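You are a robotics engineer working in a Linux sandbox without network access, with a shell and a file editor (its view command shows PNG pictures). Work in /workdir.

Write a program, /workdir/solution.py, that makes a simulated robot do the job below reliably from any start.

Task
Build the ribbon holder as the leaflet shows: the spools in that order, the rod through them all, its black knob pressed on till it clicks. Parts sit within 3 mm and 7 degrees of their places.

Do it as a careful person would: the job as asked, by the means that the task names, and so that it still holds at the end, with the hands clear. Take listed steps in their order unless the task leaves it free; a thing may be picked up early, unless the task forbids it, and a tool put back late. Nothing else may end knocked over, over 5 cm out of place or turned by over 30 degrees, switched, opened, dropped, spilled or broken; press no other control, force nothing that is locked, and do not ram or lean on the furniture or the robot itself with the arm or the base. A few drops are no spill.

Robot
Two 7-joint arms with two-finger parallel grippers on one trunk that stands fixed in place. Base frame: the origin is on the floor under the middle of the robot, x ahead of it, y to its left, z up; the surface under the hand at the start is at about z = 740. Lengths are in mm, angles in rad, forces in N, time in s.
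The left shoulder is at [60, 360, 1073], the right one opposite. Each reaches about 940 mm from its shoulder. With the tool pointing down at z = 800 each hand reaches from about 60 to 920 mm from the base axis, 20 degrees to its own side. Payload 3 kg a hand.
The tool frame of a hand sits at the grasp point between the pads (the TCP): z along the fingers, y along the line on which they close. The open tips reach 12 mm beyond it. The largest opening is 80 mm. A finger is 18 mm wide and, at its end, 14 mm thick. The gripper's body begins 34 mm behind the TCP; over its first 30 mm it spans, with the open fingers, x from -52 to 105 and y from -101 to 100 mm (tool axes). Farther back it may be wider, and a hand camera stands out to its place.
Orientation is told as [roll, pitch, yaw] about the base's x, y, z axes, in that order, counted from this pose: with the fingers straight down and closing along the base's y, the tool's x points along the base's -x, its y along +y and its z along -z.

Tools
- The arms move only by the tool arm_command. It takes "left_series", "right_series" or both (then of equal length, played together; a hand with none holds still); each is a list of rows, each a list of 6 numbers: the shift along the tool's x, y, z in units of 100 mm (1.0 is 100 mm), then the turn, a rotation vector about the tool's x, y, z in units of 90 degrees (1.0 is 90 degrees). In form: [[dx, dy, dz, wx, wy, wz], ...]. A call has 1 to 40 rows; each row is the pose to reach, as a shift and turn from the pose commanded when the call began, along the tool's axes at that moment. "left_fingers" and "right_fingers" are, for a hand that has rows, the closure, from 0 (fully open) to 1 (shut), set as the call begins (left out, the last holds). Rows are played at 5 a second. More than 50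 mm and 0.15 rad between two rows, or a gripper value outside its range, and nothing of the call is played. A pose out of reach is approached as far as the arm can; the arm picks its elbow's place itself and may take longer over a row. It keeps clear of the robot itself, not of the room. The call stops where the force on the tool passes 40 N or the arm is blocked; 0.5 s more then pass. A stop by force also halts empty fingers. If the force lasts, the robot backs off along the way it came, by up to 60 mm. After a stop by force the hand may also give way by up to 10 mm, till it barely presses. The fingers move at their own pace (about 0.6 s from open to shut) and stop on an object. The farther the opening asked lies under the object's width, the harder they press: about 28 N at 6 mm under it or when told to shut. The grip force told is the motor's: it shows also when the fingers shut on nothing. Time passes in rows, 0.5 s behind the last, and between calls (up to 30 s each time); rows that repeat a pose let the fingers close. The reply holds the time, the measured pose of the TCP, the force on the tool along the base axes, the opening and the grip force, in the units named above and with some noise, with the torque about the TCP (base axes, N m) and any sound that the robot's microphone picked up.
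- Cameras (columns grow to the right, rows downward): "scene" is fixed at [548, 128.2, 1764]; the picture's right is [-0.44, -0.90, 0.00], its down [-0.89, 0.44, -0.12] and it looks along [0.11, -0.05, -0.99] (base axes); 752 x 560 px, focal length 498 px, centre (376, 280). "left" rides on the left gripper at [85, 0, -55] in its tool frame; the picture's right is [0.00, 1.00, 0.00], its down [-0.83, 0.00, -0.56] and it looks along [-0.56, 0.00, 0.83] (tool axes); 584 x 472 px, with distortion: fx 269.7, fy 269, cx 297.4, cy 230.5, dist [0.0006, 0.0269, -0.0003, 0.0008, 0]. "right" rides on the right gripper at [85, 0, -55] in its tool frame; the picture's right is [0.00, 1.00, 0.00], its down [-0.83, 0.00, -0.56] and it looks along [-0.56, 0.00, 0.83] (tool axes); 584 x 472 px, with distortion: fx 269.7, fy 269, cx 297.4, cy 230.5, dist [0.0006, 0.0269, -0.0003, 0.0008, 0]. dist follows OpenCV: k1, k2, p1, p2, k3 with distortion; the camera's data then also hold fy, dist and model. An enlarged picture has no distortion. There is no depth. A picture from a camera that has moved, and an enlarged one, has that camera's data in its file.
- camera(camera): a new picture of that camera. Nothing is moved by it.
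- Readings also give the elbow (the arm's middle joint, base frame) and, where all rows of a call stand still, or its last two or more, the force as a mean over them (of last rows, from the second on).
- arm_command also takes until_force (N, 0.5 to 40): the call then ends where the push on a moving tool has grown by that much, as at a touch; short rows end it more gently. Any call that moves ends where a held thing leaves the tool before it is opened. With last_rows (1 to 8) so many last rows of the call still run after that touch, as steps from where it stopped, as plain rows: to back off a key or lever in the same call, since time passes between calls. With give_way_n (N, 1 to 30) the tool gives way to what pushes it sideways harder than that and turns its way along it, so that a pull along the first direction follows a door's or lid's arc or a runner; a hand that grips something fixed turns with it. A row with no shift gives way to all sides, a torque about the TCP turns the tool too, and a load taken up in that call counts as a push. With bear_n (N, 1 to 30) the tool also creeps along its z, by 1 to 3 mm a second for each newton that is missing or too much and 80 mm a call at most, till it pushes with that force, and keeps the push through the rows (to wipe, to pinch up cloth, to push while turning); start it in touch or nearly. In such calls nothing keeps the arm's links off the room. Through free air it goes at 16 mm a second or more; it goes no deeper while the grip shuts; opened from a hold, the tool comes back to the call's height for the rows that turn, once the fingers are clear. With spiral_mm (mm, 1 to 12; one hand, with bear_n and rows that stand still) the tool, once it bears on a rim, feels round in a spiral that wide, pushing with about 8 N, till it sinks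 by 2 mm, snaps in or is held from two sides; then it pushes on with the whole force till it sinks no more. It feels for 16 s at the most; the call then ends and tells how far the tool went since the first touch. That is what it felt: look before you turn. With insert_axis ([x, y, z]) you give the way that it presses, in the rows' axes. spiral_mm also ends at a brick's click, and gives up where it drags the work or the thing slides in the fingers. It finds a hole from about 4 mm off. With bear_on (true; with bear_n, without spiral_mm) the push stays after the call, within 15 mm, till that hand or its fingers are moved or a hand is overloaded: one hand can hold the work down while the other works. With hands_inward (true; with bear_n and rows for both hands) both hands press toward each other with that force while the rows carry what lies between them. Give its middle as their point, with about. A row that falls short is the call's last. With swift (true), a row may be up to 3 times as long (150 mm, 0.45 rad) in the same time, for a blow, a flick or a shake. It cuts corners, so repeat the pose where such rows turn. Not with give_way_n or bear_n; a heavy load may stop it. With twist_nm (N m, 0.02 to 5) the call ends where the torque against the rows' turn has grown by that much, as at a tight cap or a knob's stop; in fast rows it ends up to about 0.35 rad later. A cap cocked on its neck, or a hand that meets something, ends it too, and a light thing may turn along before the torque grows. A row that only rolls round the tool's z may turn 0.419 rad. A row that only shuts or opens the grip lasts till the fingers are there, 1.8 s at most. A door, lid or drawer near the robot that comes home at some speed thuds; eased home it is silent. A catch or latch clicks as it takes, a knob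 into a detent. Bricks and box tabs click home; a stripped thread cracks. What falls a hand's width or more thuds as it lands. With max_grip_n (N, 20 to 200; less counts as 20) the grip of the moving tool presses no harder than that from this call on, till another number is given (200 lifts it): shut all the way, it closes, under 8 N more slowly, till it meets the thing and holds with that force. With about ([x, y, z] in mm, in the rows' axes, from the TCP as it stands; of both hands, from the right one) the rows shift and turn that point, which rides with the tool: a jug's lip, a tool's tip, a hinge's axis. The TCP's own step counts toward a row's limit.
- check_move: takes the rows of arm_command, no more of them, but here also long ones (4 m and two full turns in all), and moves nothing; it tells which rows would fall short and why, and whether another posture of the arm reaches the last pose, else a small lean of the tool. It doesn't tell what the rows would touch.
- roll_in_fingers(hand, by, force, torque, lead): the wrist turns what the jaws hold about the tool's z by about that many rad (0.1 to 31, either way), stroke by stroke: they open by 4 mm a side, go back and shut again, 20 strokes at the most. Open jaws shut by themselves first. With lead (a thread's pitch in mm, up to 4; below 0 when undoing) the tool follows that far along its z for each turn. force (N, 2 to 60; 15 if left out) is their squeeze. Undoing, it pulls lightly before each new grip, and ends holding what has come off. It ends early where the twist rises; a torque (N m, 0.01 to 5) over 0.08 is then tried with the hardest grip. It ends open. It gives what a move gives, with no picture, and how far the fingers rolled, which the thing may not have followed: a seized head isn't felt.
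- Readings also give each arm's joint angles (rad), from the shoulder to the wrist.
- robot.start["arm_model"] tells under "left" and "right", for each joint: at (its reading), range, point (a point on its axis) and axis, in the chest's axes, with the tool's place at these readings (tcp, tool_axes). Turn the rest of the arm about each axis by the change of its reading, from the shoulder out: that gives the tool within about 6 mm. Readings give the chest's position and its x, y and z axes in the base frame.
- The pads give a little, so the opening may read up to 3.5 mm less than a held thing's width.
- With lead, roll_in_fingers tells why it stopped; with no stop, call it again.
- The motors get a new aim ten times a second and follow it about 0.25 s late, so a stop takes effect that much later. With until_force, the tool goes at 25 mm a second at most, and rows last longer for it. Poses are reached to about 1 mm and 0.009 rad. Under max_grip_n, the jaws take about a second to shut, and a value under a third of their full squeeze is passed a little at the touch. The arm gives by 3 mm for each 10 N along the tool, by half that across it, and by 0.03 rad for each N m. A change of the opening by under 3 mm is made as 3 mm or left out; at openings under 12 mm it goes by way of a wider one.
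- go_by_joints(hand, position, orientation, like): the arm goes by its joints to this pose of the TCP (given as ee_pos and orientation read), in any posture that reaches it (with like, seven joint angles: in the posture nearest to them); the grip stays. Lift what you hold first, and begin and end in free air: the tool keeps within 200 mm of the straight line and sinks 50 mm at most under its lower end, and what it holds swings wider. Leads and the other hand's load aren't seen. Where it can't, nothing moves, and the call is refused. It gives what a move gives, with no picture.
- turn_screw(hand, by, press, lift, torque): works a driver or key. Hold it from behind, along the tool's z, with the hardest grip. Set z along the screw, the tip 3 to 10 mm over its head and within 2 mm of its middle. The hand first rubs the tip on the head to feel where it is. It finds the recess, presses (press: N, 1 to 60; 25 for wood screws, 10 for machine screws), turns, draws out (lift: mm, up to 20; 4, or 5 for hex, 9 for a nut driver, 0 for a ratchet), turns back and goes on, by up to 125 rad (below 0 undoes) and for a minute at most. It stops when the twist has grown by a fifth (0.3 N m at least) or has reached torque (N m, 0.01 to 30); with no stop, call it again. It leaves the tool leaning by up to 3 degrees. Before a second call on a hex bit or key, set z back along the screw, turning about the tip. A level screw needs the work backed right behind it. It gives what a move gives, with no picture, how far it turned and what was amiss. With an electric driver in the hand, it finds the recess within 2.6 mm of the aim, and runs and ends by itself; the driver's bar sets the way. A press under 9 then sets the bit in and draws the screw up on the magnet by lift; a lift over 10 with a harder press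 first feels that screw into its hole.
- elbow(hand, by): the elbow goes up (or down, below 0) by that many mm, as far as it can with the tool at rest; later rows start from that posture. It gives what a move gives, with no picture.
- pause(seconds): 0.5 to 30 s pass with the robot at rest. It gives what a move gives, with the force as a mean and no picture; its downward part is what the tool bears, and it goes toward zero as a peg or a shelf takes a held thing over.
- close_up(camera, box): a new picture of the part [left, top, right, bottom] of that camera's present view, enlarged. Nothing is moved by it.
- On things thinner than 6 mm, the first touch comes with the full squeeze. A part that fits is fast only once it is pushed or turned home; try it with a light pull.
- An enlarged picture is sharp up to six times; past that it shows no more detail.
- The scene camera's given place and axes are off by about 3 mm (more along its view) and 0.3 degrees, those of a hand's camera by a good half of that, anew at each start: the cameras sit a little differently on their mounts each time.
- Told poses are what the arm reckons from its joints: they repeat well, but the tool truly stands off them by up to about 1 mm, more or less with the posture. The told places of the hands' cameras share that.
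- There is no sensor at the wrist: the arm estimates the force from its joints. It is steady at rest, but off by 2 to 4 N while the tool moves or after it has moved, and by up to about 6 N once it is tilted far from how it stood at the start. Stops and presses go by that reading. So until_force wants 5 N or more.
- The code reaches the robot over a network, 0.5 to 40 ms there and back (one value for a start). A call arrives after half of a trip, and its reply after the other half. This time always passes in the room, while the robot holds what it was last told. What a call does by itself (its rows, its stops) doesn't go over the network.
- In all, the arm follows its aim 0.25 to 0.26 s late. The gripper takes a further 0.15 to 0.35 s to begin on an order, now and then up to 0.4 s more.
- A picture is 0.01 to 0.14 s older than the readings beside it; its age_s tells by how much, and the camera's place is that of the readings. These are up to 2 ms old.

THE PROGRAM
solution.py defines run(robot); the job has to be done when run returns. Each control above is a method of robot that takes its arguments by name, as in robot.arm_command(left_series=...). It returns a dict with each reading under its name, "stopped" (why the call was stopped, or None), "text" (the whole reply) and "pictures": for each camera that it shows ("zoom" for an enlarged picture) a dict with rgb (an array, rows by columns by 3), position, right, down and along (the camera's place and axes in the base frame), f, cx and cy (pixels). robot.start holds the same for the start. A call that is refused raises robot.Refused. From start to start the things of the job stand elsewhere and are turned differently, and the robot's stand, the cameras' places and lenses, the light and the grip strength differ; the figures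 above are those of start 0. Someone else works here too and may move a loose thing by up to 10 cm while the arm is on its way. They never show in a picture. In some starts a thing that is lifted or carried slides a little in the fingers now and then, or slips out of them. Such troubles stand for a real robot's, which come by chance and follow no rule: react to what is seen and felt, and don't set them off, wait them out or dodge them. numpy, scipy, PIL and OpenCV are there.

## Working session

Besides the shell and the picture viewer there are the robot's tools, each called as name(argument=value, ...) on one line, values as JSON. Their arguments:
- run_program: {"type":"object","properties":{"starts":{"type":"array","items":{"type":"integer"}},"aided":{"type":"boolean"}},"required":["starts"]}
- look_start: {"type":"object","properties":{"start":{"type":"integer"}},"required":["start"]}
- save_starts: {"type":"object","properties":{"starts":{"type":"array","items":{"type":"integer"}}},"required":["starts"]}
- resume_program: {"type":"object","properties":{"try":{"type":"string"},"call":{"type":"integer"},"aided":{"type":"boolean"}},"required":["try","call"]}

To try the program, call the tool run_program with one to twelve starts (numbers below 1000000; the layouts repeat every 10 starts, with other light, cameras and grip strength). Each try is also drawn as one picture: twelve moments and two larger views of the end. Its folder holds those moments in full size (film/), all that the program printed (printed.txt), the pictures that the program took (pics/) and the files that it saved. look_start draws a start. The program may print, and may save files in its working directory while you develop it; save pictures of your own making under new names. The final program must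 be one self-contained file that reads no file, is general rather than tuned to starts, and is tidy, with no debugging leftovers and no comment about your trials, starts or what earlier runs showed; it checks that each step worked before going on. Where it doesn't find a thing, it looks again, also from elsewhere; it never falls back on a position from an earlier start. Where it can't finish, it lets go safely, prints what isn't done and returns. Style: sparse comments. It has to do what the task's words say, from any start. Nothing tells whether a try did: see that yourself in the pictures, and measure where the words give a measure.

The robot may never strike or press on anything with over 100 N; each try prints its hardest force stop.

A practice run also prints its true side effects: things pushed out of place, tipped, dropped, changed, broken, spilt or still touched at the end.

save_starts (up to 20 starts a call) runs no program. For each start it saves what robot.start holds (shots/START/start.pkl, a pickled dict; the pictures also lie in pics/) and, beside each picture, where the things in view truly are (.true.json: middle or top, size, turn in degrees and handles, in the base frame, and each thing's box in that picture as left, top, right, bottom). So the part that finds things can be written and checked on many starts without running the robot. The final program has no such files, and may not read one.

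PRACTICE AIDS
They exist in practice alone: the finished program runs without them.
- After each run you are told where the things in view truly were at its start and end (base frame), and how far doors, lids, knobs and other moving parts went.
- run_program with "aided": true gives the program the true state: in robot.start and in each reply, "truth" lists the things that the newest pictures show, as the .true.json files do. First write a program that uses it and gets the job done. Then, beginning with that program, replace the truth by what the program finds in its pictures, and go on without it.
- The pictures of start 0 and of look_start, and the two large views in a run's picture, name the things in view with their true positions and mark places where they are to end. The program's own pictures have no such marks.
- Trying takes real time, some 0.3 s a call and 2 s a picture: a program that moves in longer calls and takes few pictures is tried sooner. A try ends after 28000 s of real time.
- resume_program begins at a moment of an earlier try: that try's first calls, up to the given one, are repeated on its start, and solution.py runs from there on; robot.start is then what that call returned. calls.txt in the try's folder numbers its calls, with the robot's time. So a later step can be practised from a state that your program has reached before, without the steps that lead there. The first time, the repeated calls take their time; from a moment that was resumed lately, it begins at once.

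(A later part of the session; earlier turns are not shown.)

```bash
cd /workdir; cat dev/src/40_plan.py dev/src/45_site.py
```

```text
# ---------------------------------------------------------------- planning

def lattice(lo, hi, step):
    """Points on the faces of a box."""
    P = np.stack(np.meshgrid(*(np.linspace(a, b, int(np.ceil((b - a) / step)) + 1) for a, b in zip(lo, hi))), -1)
    return P[np.any((P == lo) | (P == hi), -1)]


def finger_points(closed, opening):
    P = np.vstack([lattice((-9, closed / 2, -6), (9, opening / 2 + 14.5, 12), 7),
                   lattice((-10, opening / 2 + 14, -15), (10, opening / 2 + 21, -8), 10),
                   lattice((-11, opening / 2 + 14, -34), (11, opening / 2 + 26, -19), 11)])
    return np.vstack([P, P * (1, -1, 1)])


def body_points():
    palm = lattice((-20, -102, -104), (20, 102, -34), 12)
    palm = palm[palm[:, 2] > -104]
    palm[:, 0] *= 1 + (-34 - palm[:, 2]) / 120 * (np.abs(palm[:, 1]) < 60)
    camera = apply(MOUNT, lattice((-14, -14, -25), (14, 14, 1), 14))
    around = np.stack([np.cos(np.arange(20) * np.pi / 10), np.sin(np.arange(20) * np.pi / 10), np.zeros(20)], -1)
    wrist = [around * r + z * Z for r, z in ((46, -110), (48, -135), (50, -160), (62, -207), (62, -260))]
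    return np.vstack([palm, lattice((-52, -16, -81), (-28, 16, -45), 12), lattice((30, -13, -66), (76, 13, -62), 13),
                      camera, *wrist])


BODY = body_points()


class Space:
    """Tells how far a hand and its forearm stay above a height map."""

    def __init__(self, heights):
        self.tight = cv2.dilate(heights, np.ones((3, 3), np.uint8))
        self.wide = cv2.dilate(heights, disc(10))
        # the lowest places for the middle of a ball as thick as the wrist
        self.ball = np.max([cv2.dilate(self.wide[::4, ::4], disc(radius / 4)) + rise
                            for radius, rise in ((16, 62), (32, 56), (48, 44), (56, 22))], 0)

    def headroom(self, arm, poses, joints=None):
        P = arm.forearm(poses, joints)
        i, j = cells(P)
        return (P[..., 2] - self.ball[i // 4, j // 4]).min(-1)

    def postures(self, arm, poses):
        """Like the arm's own, with the cost of a forearm that comes close to things."""
        cost, joints = arm.postures(poses)
        room = self.headroom(arm, poses, joints)
        return cost + np.where(room < 0, np.inf, (np.maximum(16 - room, 0) / 9) ** 2), joints

    def above(self, poses, points):
        P = apply(poses, points)
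        at = cells(P)
        return (P[..., 2] - self.tight[at]).min(-1), (P[..., 2] - self.wide[at]).min(-1)

    def judge(self, poses, closed, opening):
        """How far each tool pose has to rise to be clear, and the cost of its closeness to things."""
        fingers, fingers_wide = self.above(poses, finger_points(closed, opening))
        body, body_wide = self.above(poses, BODY)
        rise = np.maximum(np.maximum(1.8 - fingers, 4 - body), 0)
        return rise, np.clip((14 - body_wide - rise) / 10, 0, 2) ** 2 + np.clip(-(fingers_wide + rise) / 5, 0, 0.7)


class Hold:
    """A pair of faces (or a drum's axis) to grip: the frame's y is the closing line, its origin the pads' aim."""

    def __init__(self, frame, width, face, cost=0.0, spare=14.0):
        self.frame, self.width, self.cost, self.opening = frame, width, cost, width + spare
        self.face = np.vstack([lattice(lo, hi, 2) for lo, hi in face])
        self.full = 7.5 if np.ptp(self.face[:, :2]) == 0 else 32.0

    def bearing(self, grasps):
        """How much of the pads bears on the part, from 0 to 1."""
        P = apply(inv(grasps), self.face)
        inside = np.minimum(9 - np.abs(P[..., 0]), 9 - np.abs(P[..., 2] - 3))
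        return np.minimum(np.clip(inside / 3, 0, 1).sum(-1) / self.full, 1)


HOLDS = {
    "base": [Hold(shift(x, 0, 11.5) @ turn(Z, 90), 35, [((x, -18, -3), (x, 18, 11))], abs(x) / 15, 8)
             for x in (0, -PITCH, PITCH)],
    "panel": [Hold(shift(x), 48, [((-46, 0, -6), (32, 0, 6))], abs(x - 14) / 25) for x in (22, 14, 2, -14, -32)]
    + [Hold(shift(x), 48, [((-46, 0, -6), (32, 0, 6))], 1.5, 6) for x in (22, 2, -32)]
    + [Hold(shift(x, y) @ turn(X, 90), 12, [((-46, -24, 0), (32, 24, 0))], 1) for x in (20, 0) for y in (-12, 12)],
    "rail": [Hold(shift(x), 34, [((-100, 0, -6), (100, 0, 6))], abs(x) / 12) for x in (0, -20, 20, -40, 40)],
    "rod": [Hold(shift(z=z), 22, [((0, 0, -5), (0, 0, 9))]) for z in (1, -2)],
    "knob": [Hold(shift(z=z), 22, [((0, 0, -10), (0, 0, 7))]) for z in (2, 4, 6)]
    + [Hold(turn(X, 90), 20, [((-7, -7, 0), (7, 7, 0))], 3)],
    **{colour: [Hold(shift(), 50, [((0, 0, -11), (0, 0, 11))])] for colour in SPOOL_COLOURS}}
SWEEP = np.array([turn(Y, a) @ turn(Z, side) @ shift(z=-back)
                  for a in range(0, 360, 4) for side in (0, 180) for back in (3, 5.5)])
FLIPS = {"base": [], "rod": [], "knob": [], "panel": [X], "rail": [Z]}
STEEPEST = np.cos(np.radians(66))
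RELEASE = 8.0


def spins(kind, T, rolls=(0,)):
    """The poses of a round part that look like T and have their y level, or rolled by these angles."""
    if SHAPES[kind].boxes:
        return [T]
    if abs(T[2, 2]) > 0.9:
        return [T @ turn(Z, a) for a in range(0, 180, 15)]
    level = np.degrees(np.arctan2(T[2, 1], T[2, 0]))
    return [T @ turn(Z, level + roll) for roll in rolls]


def likenesses(kind, T):
    flipped = [T] + [T @ turn(axis, 180) for axis in FLIPS.get(kind, [X])]
    halves = [shift()] if SHAPES[kind].boxes else [shift(), turn(Z, 180)]
    return np.array([V @ half for U in flipped for V in spins(kind, U) for half in halves])


def tilt_of(T):
    return np.degrees(np.arctan2(T[..., 2, 0], -T[..., 2, 2]))


class Task:
    """Where a part is to go: the arms that may take it, its goals, the shifts it passes, and a cost by tool tilt.

    `before` holds the parts that will have gone to other poses by then.
    """

    def __init__(self, arms, goals, ways=((0, 0, 0),), tilts=(-90, 90), strictness=0.1):
        self.arms, self.goals, self.ways = arms, goals, [shift(*way) for way in ways]
        self.tilts, self.strictness, self.before = tilts, strictness, {}

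    def taste(self, poses):
        tilt = tilt_of(poses)
        return self.strictness * np.abs(tilt - np.clip(tilt, *self.tilts))


class Grip:
    """A way to hold a part: `grasp` is the tool's pose in the part's frame."""

    def __init__(self, arm, part, hold, grasp, source, goal=None, cost=0.0):
        self.arm, self.part, self.hold, self.grasp = arm, part, hold, grasp
        self.source, self.goal, self.cost = source, goal, cost


def distrust(part, tools):
    """The cost of tool poses that are like those that have missed this part."""
    return sum(3 * (norm(tools[:, :3, 3] - miss[:3, 3]) < 15) * np.maximum(1 - gap_angles(miss, tools) / 30, 0)
               for miss in part.misses)


def grasps(part, T, space):
    """For each hold: the part's poses, the grasps on them that are clear of all else, and their costs."""
    for hold in HOLDS[part.kind]:
        poses = np.array(spins(part.kind, T, (0, -15, 15, -30, 30)))
        sources, tools = np.repeat(poses, len(SWEEP), 0), (poses[:, None] @ hold.frame @ SWEEP).reshape(-1, 4, 4)
        keep = (-tools[:, 2, 2] > STEEPEST) & (np.abs(tools[:, 2, 1]) < 0.55)
        if not keep.any():
            continue
        sources, tools = sources[keep], tools[keep]
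        rise, cost = space.judge(tools, hold.width, hold.opening)
        tools[:, 2, 3] += rise
        found = inv(sources) @ tools
        bearing = hold.bearing(found)
        keep = (bearing > 0.3) & (rise < 15)
        cost += hold.cost + 6 * (1 - bearing) ** 2 + 2 * (1 + tools[:, 2, 2]) + 4 * np.abs(tools[:, 2, 1])
        cost += distrust(part, tools)
        if keep.any():
            yield hold, sources[keep], found[keep], cost[keep]


def transfers(part, T, task, space):
    """Grips that take a part from T to one of the task's goals, the best first."""
    goals = np.concatenate([likenesses(part.kind, goal) for goal in task.goals])
    out, best = [], 40.0
    for hold, sources, found, floor in grasps(part, T, space):
        ends = goals[:, None] @ found
        floor = floor + 2 * (1 + ends[..., 2, 2]) + task.taste(ends)
        g, f = np.nonzero((-ends[..., 2, 2] > STEEPEST) & (floor < best))
        order = np.argsort(floor[g, f])
        for chunk in np.split(order, np.arange(150, len(order), 150)):
            if not len(chunk) or floor[g[chunk[0]], f[chunk[0]]] > best + 2:
                break
            cost = floor[g[chunk], f[chunk]]
            stations = np.array([way @ ends[g[chunk], f[chunk]] for way in task.ways])
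            for poses in stations:
                rise, close = space.judge(poses, hold.width, hold.width + RELEASE)
                cost = cost + np.where(rise > 1.2, np.inf, close / len(stations) + rise ** 2)
            clear = np.isfinite(cost)
            for arm in task.arms if clear.any() else []:
                picks = sources[f[chunk[clear]]] @ found[f[chunk[clear]]]
                (first, q), *later = (space.postures(arm, poses) for poses in [picks, *stations[:, clear]])
                total = cost[clear] + first + np.mean([c for c, _ in later], 0) + gap_angles(arm.T, picks) / 150
                total += np.abs(q[:, 6] - later[0][1][:, 6]) ** 2 / 12
                out += [Grip(arm, part, hold, found[f[k]], sources[f[k]], goals[g[k]], c)
                        for k, c in zip(chunk[clear], total) if c < 40]
                best = min(best, total.min())
    return sorted(out, key=lambda grip: grip.cost)


def gap_angles(T, poses):
    return np.degrees(norm(rotvec(poses @ inv(T))))


def routes(arm, start, end, space, points):
    """Ways over the things from one pose to another.

    The tool turns either way round: as it goes, at one of the ends, or upright at a handy place.
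    """
    short = wrap(heading(end[:3, 1]) - heading(start[:3, 1]))
    handy = shift(640, 170 * arm.outward, end[2, 3]) @ tool(heading(start[:3, 1]) - 90)
    out = []
    for yaw in (short, short - 360 * np.sign(short))[:1 + (abs(short) > 30)]:
        rest = pose(end[:3, 3], turn(Z, -yaw) @ end)
        turns = int(max(abs(yaw), gap(start, rest)[1]) / 30) + 1
        shares = np.linspace(0, 1, turns + 1)
        orders = [zip(shares, shares), [(0, 0)] + [(1, t) for t in shares], [(0, t) for t in shares] + [(1, 1)]]
        paths = [[pose(between(start, end, s)[:3, 3], turn(Z, yaw * t) @ between(start, rest, t)) for s, t in order]
                 for order in orders] + [[start] + [handy @ turn(Z, -yaw * t) for t in shares] + [end]]
        for path, detour in zip(map(np.array, paths if turns > 1 else paths[:1]), (0, 2, 2, 5)):
            fine = np.array([between(a, b, t) for a, b in zip(path, path[1:])
                             for t in np.linspace(0, 1, int(gap(a, b)[0] / 15) + 5)])
            room = np.minimum(space.above(fine, points)[1], space.headroom(arm, fine))
            path[:, 2, 3] = np.max(fine[:, 2, 3] + np.maximum(16 - room, 0))
            costs, joints = arm.postures(path)
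            wrist = arm.joints[6] if gap(arm.T, start)[0] < 1 else joints[0, 6]
            wound = abs(joints[-1, 6] - wrist + np.radians(yaw)) > np.pi
            cost = np.minimum(costs[1:], 30).max() + abs(yaw) / 60 + detour + 12 * wound
            if path[0, 2, 3] < TABLE + 330:
                out.append((cost, list(path) + [end]))
    return [path for _, path in sorted(out, key=lambda route: route[0])[:4]]


# ---------------------------------------------------------------- room on the table

FOLLOWS = 0.75  # the share of the fingertips' turn that a part under them makes


def elbow_room(bench, heights):
    """For each cell: how far the flat, open surface reaches round it."""
    flat = cv2.dilate(heights, disc(2)) == cv2.erode(heights, disc(2))
    usable = (bench.ground == heights) & (heights < TABLE + 9) & bench.seen & morph(bench.top, cv2.MORPH_ERODE, 20)
    return CELL * ndimage.distance_transform_edt(flat & usable)


def inland(bench):
    """For each cell: how far it is from the table's edge."""
    return CELL * ndimage.distance_transform_edt(np.pad(bench.top, 1))[1:-1, 1:-1]


def sites(bench):
    """Places for the base at which the right hand can work at the rod's end and the left at the knob's."""
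    left, right = bench.rig.arms
    poses = np.array([bench.base.T] + [shift(x, y, TABLE + 11) @ turn(Z, yaw) for x in range(600, 780, 10)
                                       for y in range(-300, 310, 10) for yaw in range(-120, -50, 10)])
    outline = footprint(bench.base)
    room = np.where(bench.ground == TABLE, elbow_room(bench, bench.ground), 0)[cells(apply(poses, outline))].min(-1)
    cost = np.maximum(20 - room, 0) / 10 + np.abs(wrap(heading(poses[:, :3, 0]) + 90)) / 30
    cost += np.maximum(150 - inland(bench)[cells(poses[:, :3, 3])], 0) / 30
    cost[0] -= 1
    poses, cost = poses[room > 7], cost[room > 7]
    for part in bench.parts[1:]:
        if part.T is not None:
            near = clearance(poses, bench.base, part)
            cost += np.where(near < 10, 4 if part in bench.panels + [bench.knob] else 12, np.clip(2 - near / 25, 0, 2))
    space = Space(raised(bench.ground, bench.things(bench.base, *bench.panels, *bench.spools, bench.rod, bench.knob)))
    for arm, T, width in ((left, shift(-108, 0, AXIS + 1) @ tool(180, 60), 22),
                          (left, shift(-130, 0, AXIS + 1) @ tool(180, 60), 22),
                          (left, shift(-106, 0, AXIS + 7) @ tool(180, 45), 16),
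                          (left, shift(58, 0, AXIS + 2) @ tool(180, 12), 50),
                          (right, shift(115, 0, AXIS + 3) @ tool(180, -24), 22),
                          (right, shift(220, 0, AXIS + 3) @ tool(180, -24), 22),
                          (right, shift(325, 0, AXIS + 3) @ tool(180, -24), 22)):
        rise, close = space.judge(poses @ T, width, width + RELEASE)
        cost += np.minimum(space.postures(arm, poses @ T)[0], 99) / 2 + close + 2 * rise
    order = np.argsort(cost)
    return poses[order], cost[order]


def clearance(poses, base, part):
    """How far a part lies from the base, with the base at each of these poses."""
    P = apply(inv(poses) @ part.T, footprint(part))
    return norm(np.maximum(np.abs(P[..., :2]) - base.shape.corners().max(0)[:2], 0)).min(-1)


def spots(bench, part, arms, site):
    """Free places to set a part down, handy for these arms and clear of the base's site; each with its cost."""
    heights = raised(bench.heights(part), [(bench.base.shape, site)])
    room = elbow_room(bench, heights)
    lane = np.abs(apply(inv(site), PLANE.reshape(-1, 3))[:, 1]).reshape(room.shape) < 70
    radius = np.sort(np.ptp(part.shape.corners(), axis=0))[1] / 2
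    reach = reach_of(arms)
    cost = (np.maximum(radius + 60 - room, 0) / 15 + np.maximum(reach - 640, 0) / 40 + 3 * lane
            + norm(PLANE[..., :2] - part.T[:2, 3]) / 400 + np.maximum(170 - inland(bench), 0) / 30)
    cost[(room < radius + 14) | (reach > 800)] = np.inf
    for _ in range(7):
        at = np.unravel_index(cost.argmin(), cost.shape)
        if np.isinf(cost[at]):
            return
        for k, (rest, headings) in enumerate(RESTS[part.kind][:1 + (part is bench.knob)]):
            for yaw in range(0, headings[-1] + 1, 30):
                T = shift(*PLANE[at]) @ turn(Z, yaw) @ rest @ shift(*-part.shape.middle())
                T[2, 3] += heights[at] - part.corners(T)[:, 2].min()
                if room[cells(apply(T, footprint(part)))].min() > 8:
                    yield cost[at] + 4 * k, T
        cost[norm(PLANE[..., :2] - PLANE[at][:2]) < 55] = np.inf


def awkwardness(bench, part, poses, space):
    """For each pose of a part: how far the arms are from getting their fingers round it."""
    best = np.full(len(poses), np.inf)
    for hold in HOLDS[part.kind][:5:2]:
        tools = (np.array(spins(part.kind, part.T))[::3, None] @ hold.frame @ SWEEP[1::14]).reshape(-1, 4, 4)
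        found = inv(part.T) @ tools[(-tools[:, 2, 2] > STEEPEST) & (np.abs(tools[:, 2, 1]) < 0.55)]
        for k, T in enumerate(poses if len(found) else []):
            tools = T @ found
            rise = space.judge(tools, hold.width, hold.opening)[0]
            tools[:, 2, 3] += rise
            stretch = np.min([arm.stretch(tools) + np.maximum(8 - space.headroom(arm, tools), 0)
                              for arm in bench.rig.arms], 0)
            best[k] = min(best[k], np.min(stretch / 3 + 12 * (1 - hold.bearing(inv(T) @ tools)) + rise / 5))
    return best


def fingertip_poses(part, arm, space):
    """Poses with the shut fingertips on top of a part, and their costs."""
    middle = part.middle()
    away = unit((middle - arm.shoulder) * (X + Y))
    size = np.sort(np.ptp(part.shape.corners(), axis=0))[1] / 2
    poses = np.array([shift(*(middle - away * size * back)[:2], TABLE) @ tool(heading(away) + 180 + yaw, tilt)
                      @ shift(-9, 0, -12) for back in (0, 0.3, 0.6) for tilt in (20, 30, 40, 48) for yaw in (-25, 0, 25)])
    poses[:, 2, 3] += 1.8 - space.above(poses, finger_points(0, 0))[0]
    cost = space.postures(arm, poses)[0] + 5 * space.judge(poses, 0, 0)[0] + 4 * distrust(part, poses)
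    aloft = Space(raised(0 * space.tight, [(part.shape, part.T)])).above(poses, finger_points(0, 0))[0] > 4
    return poses, np.where(aloft, np.inf, cost + np.repeat([0, 1, 3], 12))


def slides(bench, part):
    """The best stroke that draws a part to a better place: the arm, its path, and where the part will lie."""
    heights, under, middle = bench.heights(part), underside(part.shape, part.T), part.middle()
    space, eroded = Space(heights), ndimage.grey_erosion(heights, 2)
    inside = morph(bench.top, cv2.MORPH_ERODE, 16)

    def stroke(way, spin, t):
        return shift(*middle + t * way) @ turn(Z, t * spin) @ shift(*-middle)

    def free(way, spin):
        swept = cells(np.array([apply(stroke(way, FOLLOWS * spin, t), under) for t in np.linspace(0.1, 1, 10)]))
        return inside[swept].all() and all(np.all(level[swept] <= np.maximum(under[:, 2] + 3, level[cells(under)]))
                                           for level in (heights, space.wide))

    strokes = [(turn(Z, a)[:3, 0] * length, spin) for length in (25, 50, 80, 120) for a in np.arange(0, 360, 22.5)
               for spin in (0, -30, 30)]
    strokes = [(way, spin) for way, spin in strokes if free(way, spin)]
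    results = [stroke(way, FOLLOWS * spin, 1) @ part.T for way, spin in strokes]
    results = np.array([rested(part.shape, T, eroded) if part.shape.boxes else T for T in results])
    costs = awkwardness(bench, part, results, space) + [norm(way) / 60 + abs(spin) / 40 for way, spin in strokes]
    best = (np.inf, None)
    for arm in bench.rig.arms:
        starts, first = fingertip_poses(part, arm, Space(bench.heights()))
        for k in np.argsort(costs)[:25]:
            ends = stroke(*strokes[k], 1) @ starts
            total = costs[k] + (first + space.postures(arm, ends)[0]) / 6 + space.judge(ends, 0, 0)[0]
            total[space.headroom(arm, stroke(*strokes[k], 0.5) @ starts) < 0] = np.inf
            if total.min() < best[0]:
                path = [stroke(*strokes[k], t) @ starts[total.argmin()] for t in (0, 0.5, 1)]
                best = total.min(), (arm, path, results[k])
    if best[1] is None:
        raise Trouble(f"the {part.name} can be neither taken nor drawn nearer")
    return best[1]
```

```bash
cd /workdir; cat dev/src/50_handle.py
```

```text
# ---------------------------------------------------------------- handling

HOVER = 70.0
FAIR = 7.0


class Handler:
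    """Finds, takes, carries and sets down parts."""

    def __init__(self, rig, bench):
        self.rig, self.bench = rig, bench
        self.site = None

    def outline(self, grip):
        """Points on a hand and on what it holds."""
        points = [BODY, finger_points(0, 80)]
        if grip:
            points.append(apply(inv(grip.grasp), footprint(grip.part)))
        return np.vstack(points)

    def route(self, arm, T, onward=()):
        """A way to T from which the arm can also go on by one of the onward ways."""
        for way in routes(arm, arm.T, T, Space(self.bench.heights()), self.outline(arm.load)):
            if onward and arm.reaches(way + onward[0]):
                return way
            if arm.reaches(way) and (not onward or any(arm.reaches(way + rest) for rest in onward[1:])):
                return way
        return None

    def go(self, arm, T, opening=None, onward=()):
        way = self.route(arm, T, onward) or self.route(arm, T)
        try:
            if way:
                return arm.move(*way, opening=opening)
        except OutOfReach as why:
            print(why)
        cost, joints = arm.postures(T[None])
        with suppress(OutOfReach):
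            arm.move(shift(z=max(0, TABLE + 240 - arm.T[2, 3])) @ arm.T)
        if arm.T[2, 3] < TABLE + 150:
            raise Trouble(f"the {arm.side} arm has no room to change its posture")
        arm.swing(shift(z=max(0, TABLE + 240 - T[2, 3])) @ T, joints[0] if np.isfinite(cost[0]) else arm.joints)
        arm.move(T, opening=opening)

    def park(self, *arms):
        for arm in arms:
            if gap(arm.T, arm.home)[0] > 20:
                self.go(arm, arm.home)
                with suppress(Trouble):
                    arm.raise_elbow()

    def peer(self, arm, point, distance=230.0):
        """Points a hand's camera at a place from above; gives the picture."""
        poses = np.array([shift(*point) @ tool(yaw, tilt) @ MOUNT @ shift(z=-distance) @ inv(MOUNT)
                          for yaw in range(-90, 91, 30) for tilt in (-10, 5, 20, 34)])
        space = Space(self.bench.heights())
        cost = (space.postures(arm, poses)[0] + 9 * space.judge(shift(z=-30) @ poses, 0, 80)[0]
                + np.abs(tilt_of(poses) - 25) / 30 + gap_angles(arm.T, poses) / 90)
        if not cost.min() < 60:
            raise Trouble(f"the {arm.side} hand cannot look there")
        self.park(self.rig.other(arm))
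        self.go(arm, poses[cost.argmin()])
        return self.rig.view(arm)

    def nearer(self, point):
        return min(self.rig.arms, key=lambda arm: norm(arm.shoulder - point))

    def search(self, part):
        """Looks for a part from above with the arms aside, then with the hands' cameras all over the table."""
        bench = self.bench

        def found(view, arm=None):
            return bench.find(part, view, arm) or bench.find(part, view, arm, 0.7, False)

        places = [] if part.last_place() is None else [(*part.last_place()[:2], TABLE)]
        self.park(*self.rig.arms)
        if found(self.rig.view()):
            return
        for point in places + [(x, y, TABLE) for x in (660, 860) for y in (0, -260, 260, -520, 480)]:
            arm = self.nearer(point)
            with suppress(Trouble):
                view = self.peer(arm, point, 280)
                bench.widen(view)
                if found(view, arm):
                    return
        raise Trouble(f"the {part.name} is nowhere to be seen")

    def look(self, arm, part, view=None):
        """Measures a loose part with a hand's camera; false if it had to be sought from elsewhere."""
        bench = self.bench
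        view = view or self.rig.view(arm)
        bench.refine(view, part)
        for _ in range(2):
            T, share = bench.examine(part, bench.close_up(arm, part.surroundings(8)) if part is bench.knob else view)
            if share > 0.75 or not bench.find(part, view, arm, max(share + 0.03, 0.55)):
                break
        if share > 0.55:
            part.T = part.inspected = T
        else:
            self.search(part)
        return share > 0.55

    def options(self, part, task, T=None):
        heights = raised(self.bench.heights(part, *task.before), [(p.shape, U) for p, U in task.before.items()])
        return transfers(part, part.T if T is None else T, task, Space(heights))

    def least_cost(self, part, task, T=None):
        return min((grip.cost for grip in self.options(part, task, T)), default=np.inf)

    def carries(self, grip, task):
        """The ways from above a part, down to it, and with it to its goal."""
        pick, space = grip.source @ grip.grasp, Space(self.bench.heights(grip.part))
        stations = [way @ grip.goal @ grip.grasp for way in task.ways]
        return [[pick] + way + stations for way in routes(
            grip.arm, shift(z=HOVER) @ pick, shift(z=40) @ stations[0], space, self.outline(grip))[:3]]

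    def choose(self, grips, task):
        """The best grip for which the arm needs no change of posture."""
        tried = []
        for grip in grips:
            pick = grip.source @ grip.grasp
            ends = np.array([pick, grip.goal @ grip.grasp])
            if len(tried) > 7 or grip.cost > grips[0].cost + 8:
                break
            if not any(arm is grip.arm and max(gap(a, b)[1] for a, b in zip(ends, old)) < 20 for arm, old in tried):
                tried.append((grip.arm, ends))
                self.park(self.rig.other(grip.arm))
                if self.route(grip.arm, shift(z=HOVER) @ pick, self.carries(grip, task)):
                    return grip
        return grips[0]

    def pick(self, part, task):
        """Takes a part from where it lies; gives the arm that holds it."""
        self.park(*[arm for arm in self.rig.arms if arm.wound()])
        arm, grip, seen = None, None, False
        for _ in range(5):
            grips = self.options(part, task)
            if not grips:
                raise NoGrip(f"there is no way to take the {part.name}")
            handy = [g for g in grips if g.arm is arm and gap(arm.T, g.source @ g.grasp)[1] < 15]
            if seen and handy and handy[0].cost < max(grips[0].cost, grip.cost) + 3:
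                grip = handy[0]
                break
            grip = self.choose(grips, task)
            arm = grip.arm
            self.park(self.rig.other(arm))
            self.go(arm, shift(z=HOVER) @ grip.source @ grip.grasp, grip.hold.opening, self.carries(grip, task))
            seen = self.look(arm, part)
        else:
            raise Trouble(f"the {part.name} is never where it is expected")
        T = grip.source @ grip.grasp
        part.misses.append(T)
        arm.move(shift(z=HOVER - 25) @ T, opening=grip.hold.opening)
        arm.feel(T, 10)
        grip.grasp = inv(grip.source) @ arm.T
        if gap(arm.T, T)[0] > 6 or grip.hold.bearing(grip.grasp) < 0.2:
            raise Trouble(f"the fingers met something above the {part.name}")
        arm.grip(0)
        if not (-1.9 if part is self.bench.knob else -4.5) < arm.opening - grip.hold.width < 2.9:
            arm.grip(grip.hold.opening)
            raise Trouble(f"the fingers did not close on the {part.name}")
        part.misses.pop()
        grip.grasp = shift(*-grip.hold.frame[:3, 1] * (inv(grip.hold.frame) @ grip.grasp)[1, 3]) @ grip.grasp
        arm.load = grip
        self.withdraw(arm)
        return arm

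    def withdraw(self, arm):
        arm.move(shift(z=20) @ arm.T, pace=10)

    def feel_grip(self, arm):
        grip = arm.load
        if arm.opening < grip.hold.width - 6:
            grip.part.T, grip.part.dropped_at, arm.load = None, arm.T, None
            raise Trouble(f"the {grip.part.name} slipped out of the fingers")

    def see_grip(self, arm, view):
        """Measures how the held part sits in the fingers; a large change has to show clearly."""
        self.feel_grip(arm)
        grip, others, found = arm.load, self.bench.things(), []
        shape, dark = grip.part.shape, grip.part is self.bench.knob
        spread = np.array([0.6, 4, 0.3, 1.5, 0.5, 0.5] if dark else [0.6, 4, 4, 5, 0.5, 0.5])
        shifts = [shift(*way * MOUNT[:3, 1]) for way in (7, -7)] if dark else [shift(z=8), shift(x=8), shift(x=-8)]
        turns = [turn(Y, way * degrees) for degrees in (13, 30, 50, 70) for way in (1, -1)]
        for k, nudge in enumerate([shift()] + shifts + turns):
            T, share = fit(alone(shape), arm.T @ nudge @ inv(grip.grasp), [view], spread, others, 5.5,
                           (arm.T @ MOUNT)[:3, :3])
            found.append((crispness(view, shape, T, others) + 0.3 * share - (k > 0) * (0.04 + k / 120), T, share))
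            if dark:
                enough = k == len(shifts) and max(f[2] for f in found) > 0.6
            else:
                enough = share > (0.75 if max(gap(arm.T @ inv(grip.grasp), T)) < 3 else 0.93)
            if enough:
                break
        _, T, share = max(found, key=lambda f: f[0])
        if share < 0.4:
            raise Trouble(f"the {grip.part.name} cannot be made out in the fingers")
        grip.grasp = inv(T) @ arm.T

    def let_go(self, arm):
        grip = arm.load
        grip.part.T = arm.T @ inv(grip.grasp)
        arm.grip(grip.hold.width + RELEASE)
        arm.load = None

    def set_down(self, arm):
        """Sets the held part down at its grip's goal, and looks where it came to lie."""
        grip = arm.load
        self.go(arm, shift(z=30) @ grip.goal @ grip.grasp)
        self.see_grip(arm, self.rig.view(arm))
        T, space = grip.goal @ grip.grasp, Space(self.bench.heights())
        if gap(arm.T, T)[1] < 10 or space.headroom(arm, T[None]) > 0 and space.above(T, BODY)[0] > 2:
            arm.move(shift(z=12) @ T)
        else:
            T = shift(z=-36) @ arm.T
        arm.feel(shift(z=-4) @ T, 7)
        self.feel_grip(arm)
        self.let_go(arm)
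        arm.move(shift(z=HOVER) @ arm.T)
        self.look(arm, grip.part)

    def put_away(self, arm):
        """Sets the held part down at the nearest free place that suits the grip."""
        grip, space = arm.load, Space(self.bench.heights())
        places = [(3, grip.source), *spots(self.bench, grip.part, [arm], self.site)]
        cost, goals = map(np.array, zip(*[(c / 2, U) for c, T in places for U in likenesses(grip.part.kind, T)]))
        tools = goals @ grip.grasp
        cost += (space.postures(arm, tools)[0] + 3 * space.judge(tools, grip.hold.width, grip.hold.width + RELEASE)[0]
                 + 40 * (-tools[:, 2, 2] < STEEPEST) + gap_angles(arm.T, tools) / 90
                 + norm(tools[:, :3, 3] - arm.T[:3, 3]) / 200)
        best = [k for k in np.argsort(cost)[:8] if cost[k] < cost.min() + 10] or [0]
        grip.goal = goals[next((k for k in best if self.route(arm, shift(z=30) @ tools[k])), best[0])]
        self.set_down(arm)

    def dump(self, arm):
        """Lowers the held part where it is till it touches, and lets go."""
        if arm.load:
            arm.feel(shift(z=TABLE - arm.T[2, 3]) @ arm.T, 7)
            self.let_go(arm)
            arm.move(shift(z=HOVER) @ arm.T)

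    def drag(self, part):
        """Draws a part that the fingers cannot get round to a better place, once it has been seen from near."""
        arm, path, result = slides(self.bench, part)
        self.park(self.rig.other(arm))
        self.go(arm, shift(z=HOVER) @ path[0], 60, [path])
        if part.T is part.inspected:
            part.misses.append(path[0])
            arm.grip(0)
            arm.move(shift(z=25) @ path[0], pace=15)
            arm.touch(path[0], -Z, 9)
            if gap(arm.T, path[0])[0] < 7:
                arm.bear(arm.steps([T @ inv(path[0]) @ arm.T for T in path[1:]], 5), -Z, 10)
                part.T = result
            arm.move(shift(z=HOVER) @ arm.T)
            arm.grip(60)
        self.look(arm, part)

    def stages(self, part, task=None, limit=np.inf):
        """Free places for a loose part, from which it can be taken for its task at under this cost; the best first."""
        found = []
        for cost, T in spots(self.bench, part, task.arms if task else self.rig.arms, self.site):
            onward = self.least_cost(part, task, T) if task else 0
            if onward < limit:
                found.append((cost + onward, T))
        return sorted(found, key=lambda stage: stage[0])[:30]

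    def restage(self, part, stages):
        """Moves a loose part to one of these places; false if no grip takes it there."""
        best = (np.inf, None)
        for cost, T in stages:
            if cost < best[0] - 1:
                step = Task(self.rig.arms, [T])
                best = min(best, (cost + self.least_cost(part, step), step), key=lambda b: b[0])
        if best[1]:
            self.set_down(self.pick(part, best[1]))
        return best[1] is not None

    def shove_aside(self, part, task=None):
        if not any(self.restage(part, self.stages(part, aim)) for aim in [task] * bool(task) + [None]):
            self.drag(part)

    def make_ready(self, part, task):
        """Brings a part to a better place if it lies badly for its task."""
        for _ in range(8):
            with suppress(NoGrip):
                if self.bench.on_top_of(part):
                    self.shove_aside(self.bench.on_top_of(part)[0])
                    continue
                cost = self.least_cost(part, task)
                stages = self.stages(part, task, cost - 3) if cost > FAIR else []
                if not self.restage(part, stages):
                    if np.isfinite(cost) or not stages:
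                        return
                    self.drag(part)

    def fetch(self, part, task):
        """Takes a part for a task; gives the arm that holds it."""
        if part.T is None:
            self.search(part)
        for _ in range(2):
            self.make_ready(part, task)
            with suppress(NoGrip):
                return self.pick(part, task)
        raise Trouble(f"the {part.name} cannot be taken")
```

```bash
cd /workdir; cat dev/src/60_job.py
```

```text
# ---------------------------------------------------------------- the job

TRIES = 12


class Builder(Handler):
    """The leaflet's steps."""

    def __init__(self, rig, bench):
        super().__init__(rig, bench)
        self.gathered, self.knob_fast = [], False

    def prepare(self):
        rig, bench = self.rig, self.bench
        rig.scene_white = white_of(rig.lenses["scene"]["rgb"])
        for arm in rig.arms:
            arm.white = white_of(rig.lenses[arm.side]["rgb"])
            mount, share = true_mount(rig.lenses[arm.side], arm.white, arm.opening)
            arm.mount = mount if share > 0.5 else MOUNT
            arm.move(arm.home, pace=45)
        view = rig.view()
        rig.scene_white = view.white = white_of(view.rgb)
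        bench.map_table(view)
        if not bench.find(bench.base, view):
            self.search(bench.base)
        from_above = bench.base.T
        arm = self.nearer(from_above[:3, 3])
        self.look(arm, bench.base, self.peer(arm, from_above[:3, 3]))
        error = (bench.base.T - from_above)[:3, 3] * (X + Y)
        if norm(error) < 15:
            rig.scene_T = view.T = shift(*error) @ view.T
        self.park(arm)
        bench.map_table(view)
        for group in (bench.boards, [bench.rail, *bench.panels, *bench.spools, bench.rod, bench.knob]):
            for part in [part for part in group if not bench.find(part, view)]:
                attempt(self.search, part)
            bench.map_boards()
        bench.map_cradles()

    def lay_base(self):
        bench = self.bench
        self.site = sites(bench)[0][0]
        if gap(self.site, bench.base.T)[0] > 1e-3:
            for part in 6 * bench.loose():
                if part.T is not None and clearance(self.site[None], bench.base, part)[0] < 10:
                    task = self.task(part, self.site) if part in bench.panels + [bench.knob] else None
                    with suppress(NoGrip):
                        self.shove_aside(part, task)
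            self.set_down(self.fetch(bench.base, Task(self.rig.arms, [self.site])))
        if gap(self.site, bench.base.T)[0] > 8:
            raise Trouble("the base did not come to lie at its place")
        bench.base.built = True

    def reach(self, part):
        return 0 if part.T is None else reach_of(self.rig.arms)[cells(part.T[:3, 3])]

    def gather(self):
        """Brings far parts nearer while the arms can still reach over the holder."""
        self.clear_lane()
        before = {}
        for part, _ in self.steps()[1:]:
            task = self.task(part, self.bench.base.T)
            task.goals = [T for T in task.goals if all(gap(T, U)[0] > 1 for U in before.values())]
            task.before = dict(before)
            if before and self.reach(part) > 740 and self.gathered.count(part) < 2:
                self.gathered.append(part)
                self.make_ready(part, task)
            grips = self.options(part, task) if len(task.goals) > 1 and part.T is not None else []
            before[part] = grips[0].goal if grips else task.goals[0]

    def task(self, part, base):
        bench, rig, along = self.bench, self.rig, base[:3, 0]
        if part in bench.panels:
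            taken = [p.place[0, 3] for p in bench.panels if p.built]
            return Task(rig.arms, [base @ shift(x, 0, 45) @ LYING for x in (-SLOT, SLOT) if x not in taken],
                        tilts=(-48, 42), strictness=0.2)
        goals = [base @ part.place]
        if part is bench.rod:
            return Task([rig.right], goals, [along * d for d in (205, 110, 17)], (-24, -20), 2)
        if part is bench.knob:
            return Task([rig.left], goals, [along * d for d in (-25, 0)], (40, 62), 0.25)
        if part is bench.rail:
            return Task(rig.arms, goals, tilts=(22, 32), strictness=0.15)
        return Task(rig.arms, goals, tilts=(0, 20))

    def see_base(self, view, held=(), panels=False, end_on=False):
        """Measures the holder by its base, or by base and panels together; false if too little of it shows.

        Seen end on, it is measured only across its length. A large change has to show clearly.
        """
        bench, found = self.bench, []
        firm = [p for p in bench.panels if p.built and panels]
        pieces = alone(bench.base.shape) + [(p.shape, p.place) for p in firm]
        prior = shift(*bench.base.T[:2, 3], TABLE + 11) @ turn(Z, heading(bench.base.T[:3, 0]))
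        spread = np.array([1, 5, 1.5, 0.1, 0.1, 0.05] if end_on else [5, 5, 1.5, 0.1, 0.1, 3])
        nudges = [shift(), shift(y=9), shift(y=-9)]
        if not end_on:
            nudges += [turn(Z, 6), turn(Z, -6)] + [shift(x) for x in (-11, 11, -22, 22, -33, 33)]
        for k, T in enumerate(prior @ nudge for nudge in nudges):
            others = bench.things(bench.base, *bench.mounted()) + list(held)
            others += [(p.shape, T @ p.place) for p in bench.mounted() if p not in firm]
            if k == 0 and in_sight(view, pieces, T, others) < 70:
                return False
            T, share = fit(pieces, T, [view], spread, others, 5.5, prior[:3, :3])
            found.append((share + crispness(view, bench.base.shape, T, others) - 0.1 * (k > 0), T, share))
            if share > (0.82 if max(gap(T, prior)) < 6 else 0.93):
                break
        _, T, share = max(found, key=lambda f: f[0])
        if share < (0.62 if max(gap(T, prior)) < 16 else 0.76):
            raise Trouble("the base is not where it was")
        bench.set_base(T)
        return True

    def sight(self, arm, points=None):
        """Measures the held part and the holder in one picture; false if the one hides the other."""
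        bench, view, part = self.bench, self.rig.view(arm, points), arm.load.part
        self.see_grip(arm, view)
        held = [(part.shape, arm.T @ inv(arm.load.grasp))]
        return self.see_base(view, held, part not in bench.spools, part is bench.rod)

    def take(self, part):
        """Fetches a part for its place; gives the arm, and the tool's pose with the part that far from its place."""
        bench = self.bench
        arm = self.fetch(part, self.task(part, bench.base.T))
        place = inv(bench.base.T) @ arm.load.goal
        if part in bench.panels:
            part.place = shift(SLOT * np.sign(place[0, 3]), 0, 45) @ LYING
        return arm, lambda x=0.0, y=0.0, z=0.0: bench.base.T @ shift(x, y, z) @ place @ arm.load.grasp

    def lower(self, part, depth, clear):
        """Lowers a part by `depth` into its seat; from `clear` above that it passes over all else."""
        if not self.bench.mounted():
            self.gather()
        arm, aim = self.take(part)
        self.go(arm, aim(z=clear), onward=[[aim()]])
        for _ in range(3):
            if not self.sight(arm):
                arm.move(aim(y=45, z=clear))
                self.sight(arm)
            arm.move(aim(z=clear))
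            if arm.touch(aim(z=depth + 8), -Z, 0, 10) < 3 and self.seat(arm, aim, depth):
                break
            arm.move(shift(z=aim(z=clear)[2, 3] - arm.T[2, 3]) @ arm.T, pace=10)
        else:
            raise Trouble(f"the {part.name} does not go into its seat")
        self.let_go(arm)
        arm.move(shift(z=60) @ arm.T)
        self.confirm(part, arm)

    def seat(self, arm, aim, depth):
        """Pushes the held part home from just above its seat; tells whether it went in."""
        snug = arm.load.part not in self.bench.spools
        if snug:
            self.sight(arm)
        arm.settle(aim(z=depth + 3))
        arm.feel(aim(z=-7 if snug else -5), 20 if snug else 13, 2.5)
        self.feel_grip(arm)
        if arm.T[2, 3] - aim()[2, 3] > 1.5:
            arm.worm(-Z, 20 if snug else 10, 2)
        if snug:
            self.see_grip(arm, self.rig.view(arm))
        return arm.T[2, 3] - aim()[2, 3] < 2

    def seated(self, part, view):
        """Whether a picture shows a part in its place."""
        prior = self.bench.base.T @ part.place
        T, share = fit(alone(part.shape), prior, [view], np.array([3, 3, 3, 4, 4, 4]), self.bench.things(part), 5.5)
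        error, ray = (T - prior)[:3, 3], unit(prior[:3, 3] - view.eye)
        turned = gap(T, prior)[1] if part.shape.boxes else angle(T[:3, 2], prior[:3, 2])
        return norm(error - 0.6 * (error @ ray) * ray) < 2.8 and turned < 6 and share > 0.45

    def confirm(self, part, arm):
        """Checks a part that was just put in, from where the hand is and else from above."""
        part.T = self.bench.base.T @ part.place
        for look in (self.rig.view, lambda arm: self.peer(arm, part.middle())):
            view = look(arm)
            if attempt(self.see_base, view) and self.seated(part, view):
                part.built, part.T = True, self.bench.base.T @ part.place
                return
        raise Trouble(f"the {part.name} does not sit in its place")

    def backstop(self, back=0.0, up=0.0):
        """The left tool's pose with a fingertip on each side of the hole that the rod comes out of."""
        return self.bench.base.T @ shift(-SLOT - 6.5 - back, 0, AXIS + 5 + up) @ tool(180, 45) @ shift(-9, 0, -12)

    def brace(self):
        """Measures the holder from above and backs it with the left hand, as a light push would slide it."""
        left = self.rig.left
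        self.go(left, self.backstop(20, 70), 16, [[self.backstop(20), self.backstop()]])
        self.see_base(self.rig.view(left), panels=True)
        left.move(self.backstop(20, 70), self.backstop(12), pace=20)
        left.move(self.backstop(), pace=4)

    def clear_lane(self):
        """Moves aside what the hands would brush as they work along the holder's axis."""
        bench, base = self.bench, self.bench.base.T
        tools = np.array([base @ shift(x, 0, AXIS + 1) @ tool(180, -24) for x in range(115, 330, 12)]
                         + [self.backstop(back, -5) for back in (0, 12, 24)])
        for part in (bench.knob, bench.rail):
            if part.T is not None and Space(raised(0 * bench.ground, [(part.shape, part.T)])).judge(tools, 0, 36)[0].any():
                self.shove_aside(part, self.task(part, base))

    def thread_rod(self):
        bench = self.bench
        self.clear_lane()
        arm, aim = self.take(bench.rod)
        self.go(arm, aim(215, 0, 25), onward=[[aim(205), aim(15)]])
        for _ in range(3):
            self.brace()
            self.sight(arm)
            arm.move(aim(210), pace=15)
            for _ in range(2):
                self.sight(arm, apply(bench.base.T, [(SLOT, -50, -10), (SLOT, 50, 90)]))
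                arm.settle(aim(200))
            if self.feed_rod(arm, aim):
                return self.push_rod_home()
            arm.move(aim(215), pace=15)
            self.rig.left.move(self.backstop(20), pace=10)
        raise Trouble("the rod does not go through")

    def feed_rod(self, arm, aim):
        """Pushes the rod in; where its tip catches, swings it a little about the first hole and pushes again."""
        hole, out = self.bench.base.T @ shift(SLOT, 0, AXIS), 192
        for up, aside in ((0, 0), (-1, 0), (-2, 0), (1, 0), (-0.5, 1), (-0.5, -1), (-3, 0), (2, 0)):
            swing = hole @ turn(Y, 1.2 * up) @ turn(Z, 1.2 * aside) @ inv(hole)
            arm.settle(swing @ aim(out + 8))
            arm.feel(swing @ aim(15, 0, 0.7), 7)
            self.feel_grip(arm)
            out = (arm.T - aim())[:3, 3] @ hole[:3, 0]
            if not 17.5 < out < 170:
                break
            arm.move(swing @ aim(out + 8), pace=8)
            self.rig.left.settle(self.backstop())
        return out <= 17.5

    def push_rod_home(self):
        bench, (left, right) = self.bench, self.rig.arms
        self.let_go(right)
        right.move(self.behind_rod(32))
        right.grip(0)
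        short = right.touch(self.behind_rod(0), -bench.base.T[:3, 0], 7, 7, 3)
        right.move(self.behind_rod(short + 15), shift(z=70) @ self.behind_rod(short + 15))
        left.move(self.backstop(22), self.backstop(22, 70), pace=15)
        bench.rod.T = bench.base.T @ shift(max(short, 0)) @ bench.rod.place
        if short > 2.5:
            raise Trouble("the rod does not go home")
        bench.rod.built = True
        self.see_base(self.rig.view(left), panels=True)

    def behind_rod(self, distance):
        """The right tool's pose with its shut fingertips that far behind the seated rod's head."""
        return self.bench.base.T @ shift(107.5 + distance, 0, AXIS) @ tool(180, -24) @ shift(9, 0, -12)

    def behind_knob(self, distance, up=0.0):
        """The left tool's pose with its shut fingertips that far behind the seated knob."""
        return self.backstop(23 + distance, up - 5)

    def gauge_knob(self, arm, aim):
        """Sets the knob on the rod's tip from above, as the camera cannot tell how deep it sits in the fingers."""
        arm.move(aim(-4, 0, 28))
        lower = arm.touch(aim(-4, 0, 15), -Z, 8, 5, 1.5)
        self.feel_grip(arm)
        if not -6 < lower < 10:
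            raise Trouble("the knob does not meet the rod's tip")
        ray = unit(arm.T[:3, 3] - (arm.T @ MOUNT)[:3, 3])
        arm.load.grasp = inv(shift(*-lower * ray / min(ray[2], -0.5)) @ arm.T @ inv(arm.load.grasp)) @ arm.T
        arm.move(aim(-4, 0, 20), aim(-20, 0, 20), aim(-20), pace=15)

    def check_room(self, aim):
        """Makes sure that the hand has room to press the knob home as it sits in the fingers."""
        bench = self.bench
        front = apply(inv(bench.base.T) @ aim(), finger_points(22, 22))[:, 0].max()
        holder = Space(raised(bench.ground, [(panel.shape, panel.T) for panel in bench.panels]))
        if tilt_of(aim()) > 72 or front > -SLOT - 4 or holder.above(aim(-2), BODY)[0] < 0:
            raise Trouble("the knob has moved in the fingers")

    def back_rod(self):
        self.go(self.rig.right, self.behind_rod(25), 0)
        self.rig.right.feel(self.behind_rod(-2), 6, 3)

    def squeeze_knob(self, *forces):
        """Presses knob and rod together with both hands, harder and harder until it clicks."""
        for force in forces:
            if not self.rig.clicked:
                self.rig.squeeze(force)
        self.rig.squeeze(2)
        self.knob_fast = self.rig.clicked

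    def press_knob(self):
        knob = self.bench.knob
        arm, aim = self.take(knob)
        self.go(arm, aim(-25, 0, 30), onward=[[aim(-22), aim()]])
        self.sight(arm)
        self.back_rod()
        self.sight(arm)
        self.check_room(aim)
        self.gauge_knob(arm, aim)
        self.check_room(aim)
        arm.settle(aim(-17))
        self.rig.clicked = False
        arm.feel(aim(6), 10, 2)
        along = self.bench.base.T[:3, 0]
        if (aim() - arm.T)[:3, 3] @ along > 5:
            arm.worm(along, 12)
        self.squeeze_knob(22, 25)
        if not self.knob_fast:
            raise Trouble("the knob did not click")
        self.leave_knob(arm)
        self.rig.right.move(self.behind_rod(15), shift(z=60) @ self.behind_rod(15))

    def leave_knob(self, arm):
        knob = self.bench.knob
        self.let_go(arm)
        knob.built, knob.T = True, self.bench.base.T @ knob.place
        arm.move(shift(z=50) @ arm.T)

    def push_knob_home(self):
        """Presses a knob that sticks part way on the rod between the fingertips of both hands."""
        bench, (left, right) = self.bench, self.rig.arms
        self.go(left, self.behind_knob(30, 70), 60, [[self.behind_knob(30), self.behind_knob(0)]])
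        self.see_base(self.rig.view(left), panels=True)
        self.back_rod()
        left.move(self.behind_knob(30, 70), self.behind_knob(22), opening=0, pace=15)
        self.rig.clicked = False
        left.touch(self.behind_knob(12), bench.base.T[:3, 0], 21, 8, 3)
        self.squeeze_knob(22, 30)
        proud = (right.T - self.behind_rod(0) - left.T + self.behind_knob(0))[:3, 3] @ bench.base.T[:3, 0]
        left.move(self.behind_knob(22), self.behind_knob(22, 60), pace=15)
        right.move(self.behind_rod(15), shift(z=60) @ self.behind_rod(15))
        if proud < -3.5 and not self.knob_fast:
            bench.knob.built, bench.knob.T, bench.knob.dropped_at = False, None, left.T
            raise Trouble("the knob has come off the rod")
        if proud > 0.8 and not self.knob_fast:
            raise Trouble("the knob did not click")
        self.knob_fast = True

    def withdraw(self, arm):
        """Lifts the held part; a rod or a knob that is engaged is first drawn off along the holder."""
        bench, part, along = self.bench, arm.load.part, self.bench.base.T[:3, 0]
        x, y, z = (inv(bench.base.T) @ arm.T @ inv(arm.load.grasp))[:3, 3]
        if np.hypot(y, z - AXIS) < 12:
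            if part is bench.rod and 90 < x < 305:
                arm.move(shift(*along * (305 - x)) @ arm.T, pace=10)
            if part is bench.knob and bench.rod.built and -122 < x < -90:
                if self.holder_follows(arm, -12 * along):
                    self.leave_knob(arm)
                    raise Trouble("the knob sticks part way on the rod")
                arm.move(shift(*-14 * along) @ arm.T, pace=10)
        super().withdraw(arm)

    def holder_follows(self, arm, tug):
        """Tugs, and tells from the spools' colours before and after whether they came along."""
        bench, before = self.bench, self.rig.view(arm)
        arm.move(shift(*tug) @ arm.T, pace=3)
        after = self.rig.view(arm)
        P = apply(bench.base.T, np.linspace((-70, 0, AXIS + 24), (70, 0, AXIS + 24), 70))
        panels = [(panel.shape, panel.T) for panel in bench.panels]
        P = P[None, before.sees(P, panels) & after.sees(P, panels)]
        stayed, came = (np.abs(after.sample(P + way) - before.sample(P)).sum() for way in (0, tug))
        if came < stayed:
            bench.set_base(shift(*tug) @ bench.base.T)
        return came < stayed

    def audit(self):
        """With the arms aside: finds the boards, the holder and what lies loose anew."""
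        bench = self.bench
        self.park(*self.rig.arms)
        whole = self.rig.view()
        for board in bench.boards:
            T, share = (None, 0) if board.T is None else bench.measure(board, whole, board.T)
            if share > 0.6:
                board.T = T
            else:
                bench.find(board, whole)
        bench.map_boards()
        if bench.base.T is None or not attempt(self.see_base, bench.close_up(None, bench.base.surroundings(40))):
            self.search(bench.base)
            bench.set_base(bench.base.T)
            attempt(self.see_base, bench.close_up(None, bench.base.surroundings(40)))
        if bench.base.built and not bench.mounted():
            bench.base.built = gap(self.site, bench.base.T)[0] < 15
        for part in sorted(bench.loose(), key=lambda p: p.T is not None):
            if part.T is None or bench.measure(part, whole, part.T, 5.5)[1] < 0.6:
                attempt(self.search, part)
        close = bench.close_up(None, bench.base.surroundings(40))
        for part in bench.mounted() if not bench.rod.built else []:
            T = part.T
            gone = not self.seated(part, close) and bench.find(part, whole, least=0.7)
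            if gone and norm((part.T - T)[:2, 3]) > 20:
                part.built = False
            else:
                part.T = T

    def free(self, arm):
        """Sets down what a hand holds, and lifts the hand clear."""
        if arm.load:
            arm.grip(0)
            if attempt(self.feel_grip, arm):
                arm.load.part.misses.append(arm.load.source @ arm.load.grasp)
                self.withdraw(arm)
                self.put_away(arm)
        if gap(arm.T, arm.home)[0] > 20 and arm.T[2, 3] < TABLE + 130:
            arm.move(shift(z=TABLE + 130 - arm.T[2, 3]) @ arm.T, pace=15)

    def clear_hands(self):
        for arm in self.rig.arms:
            if not any(attempt(self.free, arm) for _ in range(3)):
                attempt(self.dump, arm)
        for arm in 2 * self.rig.arms:
            attempt(self.park, arm)

    def steps(self):
        bench = self.bench
        panels = sorted(bench.panels, key=self.reach, reverse=True)
        return ([(bench.base, self.lay_base)]
                + [(panel, lambda p=panel: self.lower(p, 12, 40)) for panel in panels]
                + [(spool, lambda p=spool: self.lower(p, 9, 62)) for spool in bench.spools]
                + [(bench.rod, self.thread_rod), (bench.knob, self.press_knob),
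                   (bench.rail, lambda: self.lower(bench.rail, 12, 35))])

    def next_step(self):
        if self.bench.knob.built and not self.knob_fast:
            return self.push_knob_home
        return next((step for part, step in self.steps() if not part.built), None)

    def build(self):
        bench = self.bench
        for k, spool in enumerate(bench.spools):
            spool.place = shift((k - 2) * PITCH, 0, AXIS) @ LYING
        tries, most = TRIES * any(attempt(self.prepare) for _ in range(3)), 0
        while tries and self.next_step():
            if not attempt(self.next_step()):
                tries -= 1
                self.clear_hands()
                attempt(self.audit)
            elif len(bench.mounted()) >= most:
                tries, most = TRIES, len(bench.mounted()) + 1
        self.clear_hands()
        bench.knob.built = self.knob_fast
        undone = [part.name for part in bench.parts if not part.built]
        print("Not in place: " + ", ".join(undone) if undone else "The ribbon holder is built.")


def run(robot):
    rig = Rig(robot)
    Builder(rig, Bench(rig)).build()
```

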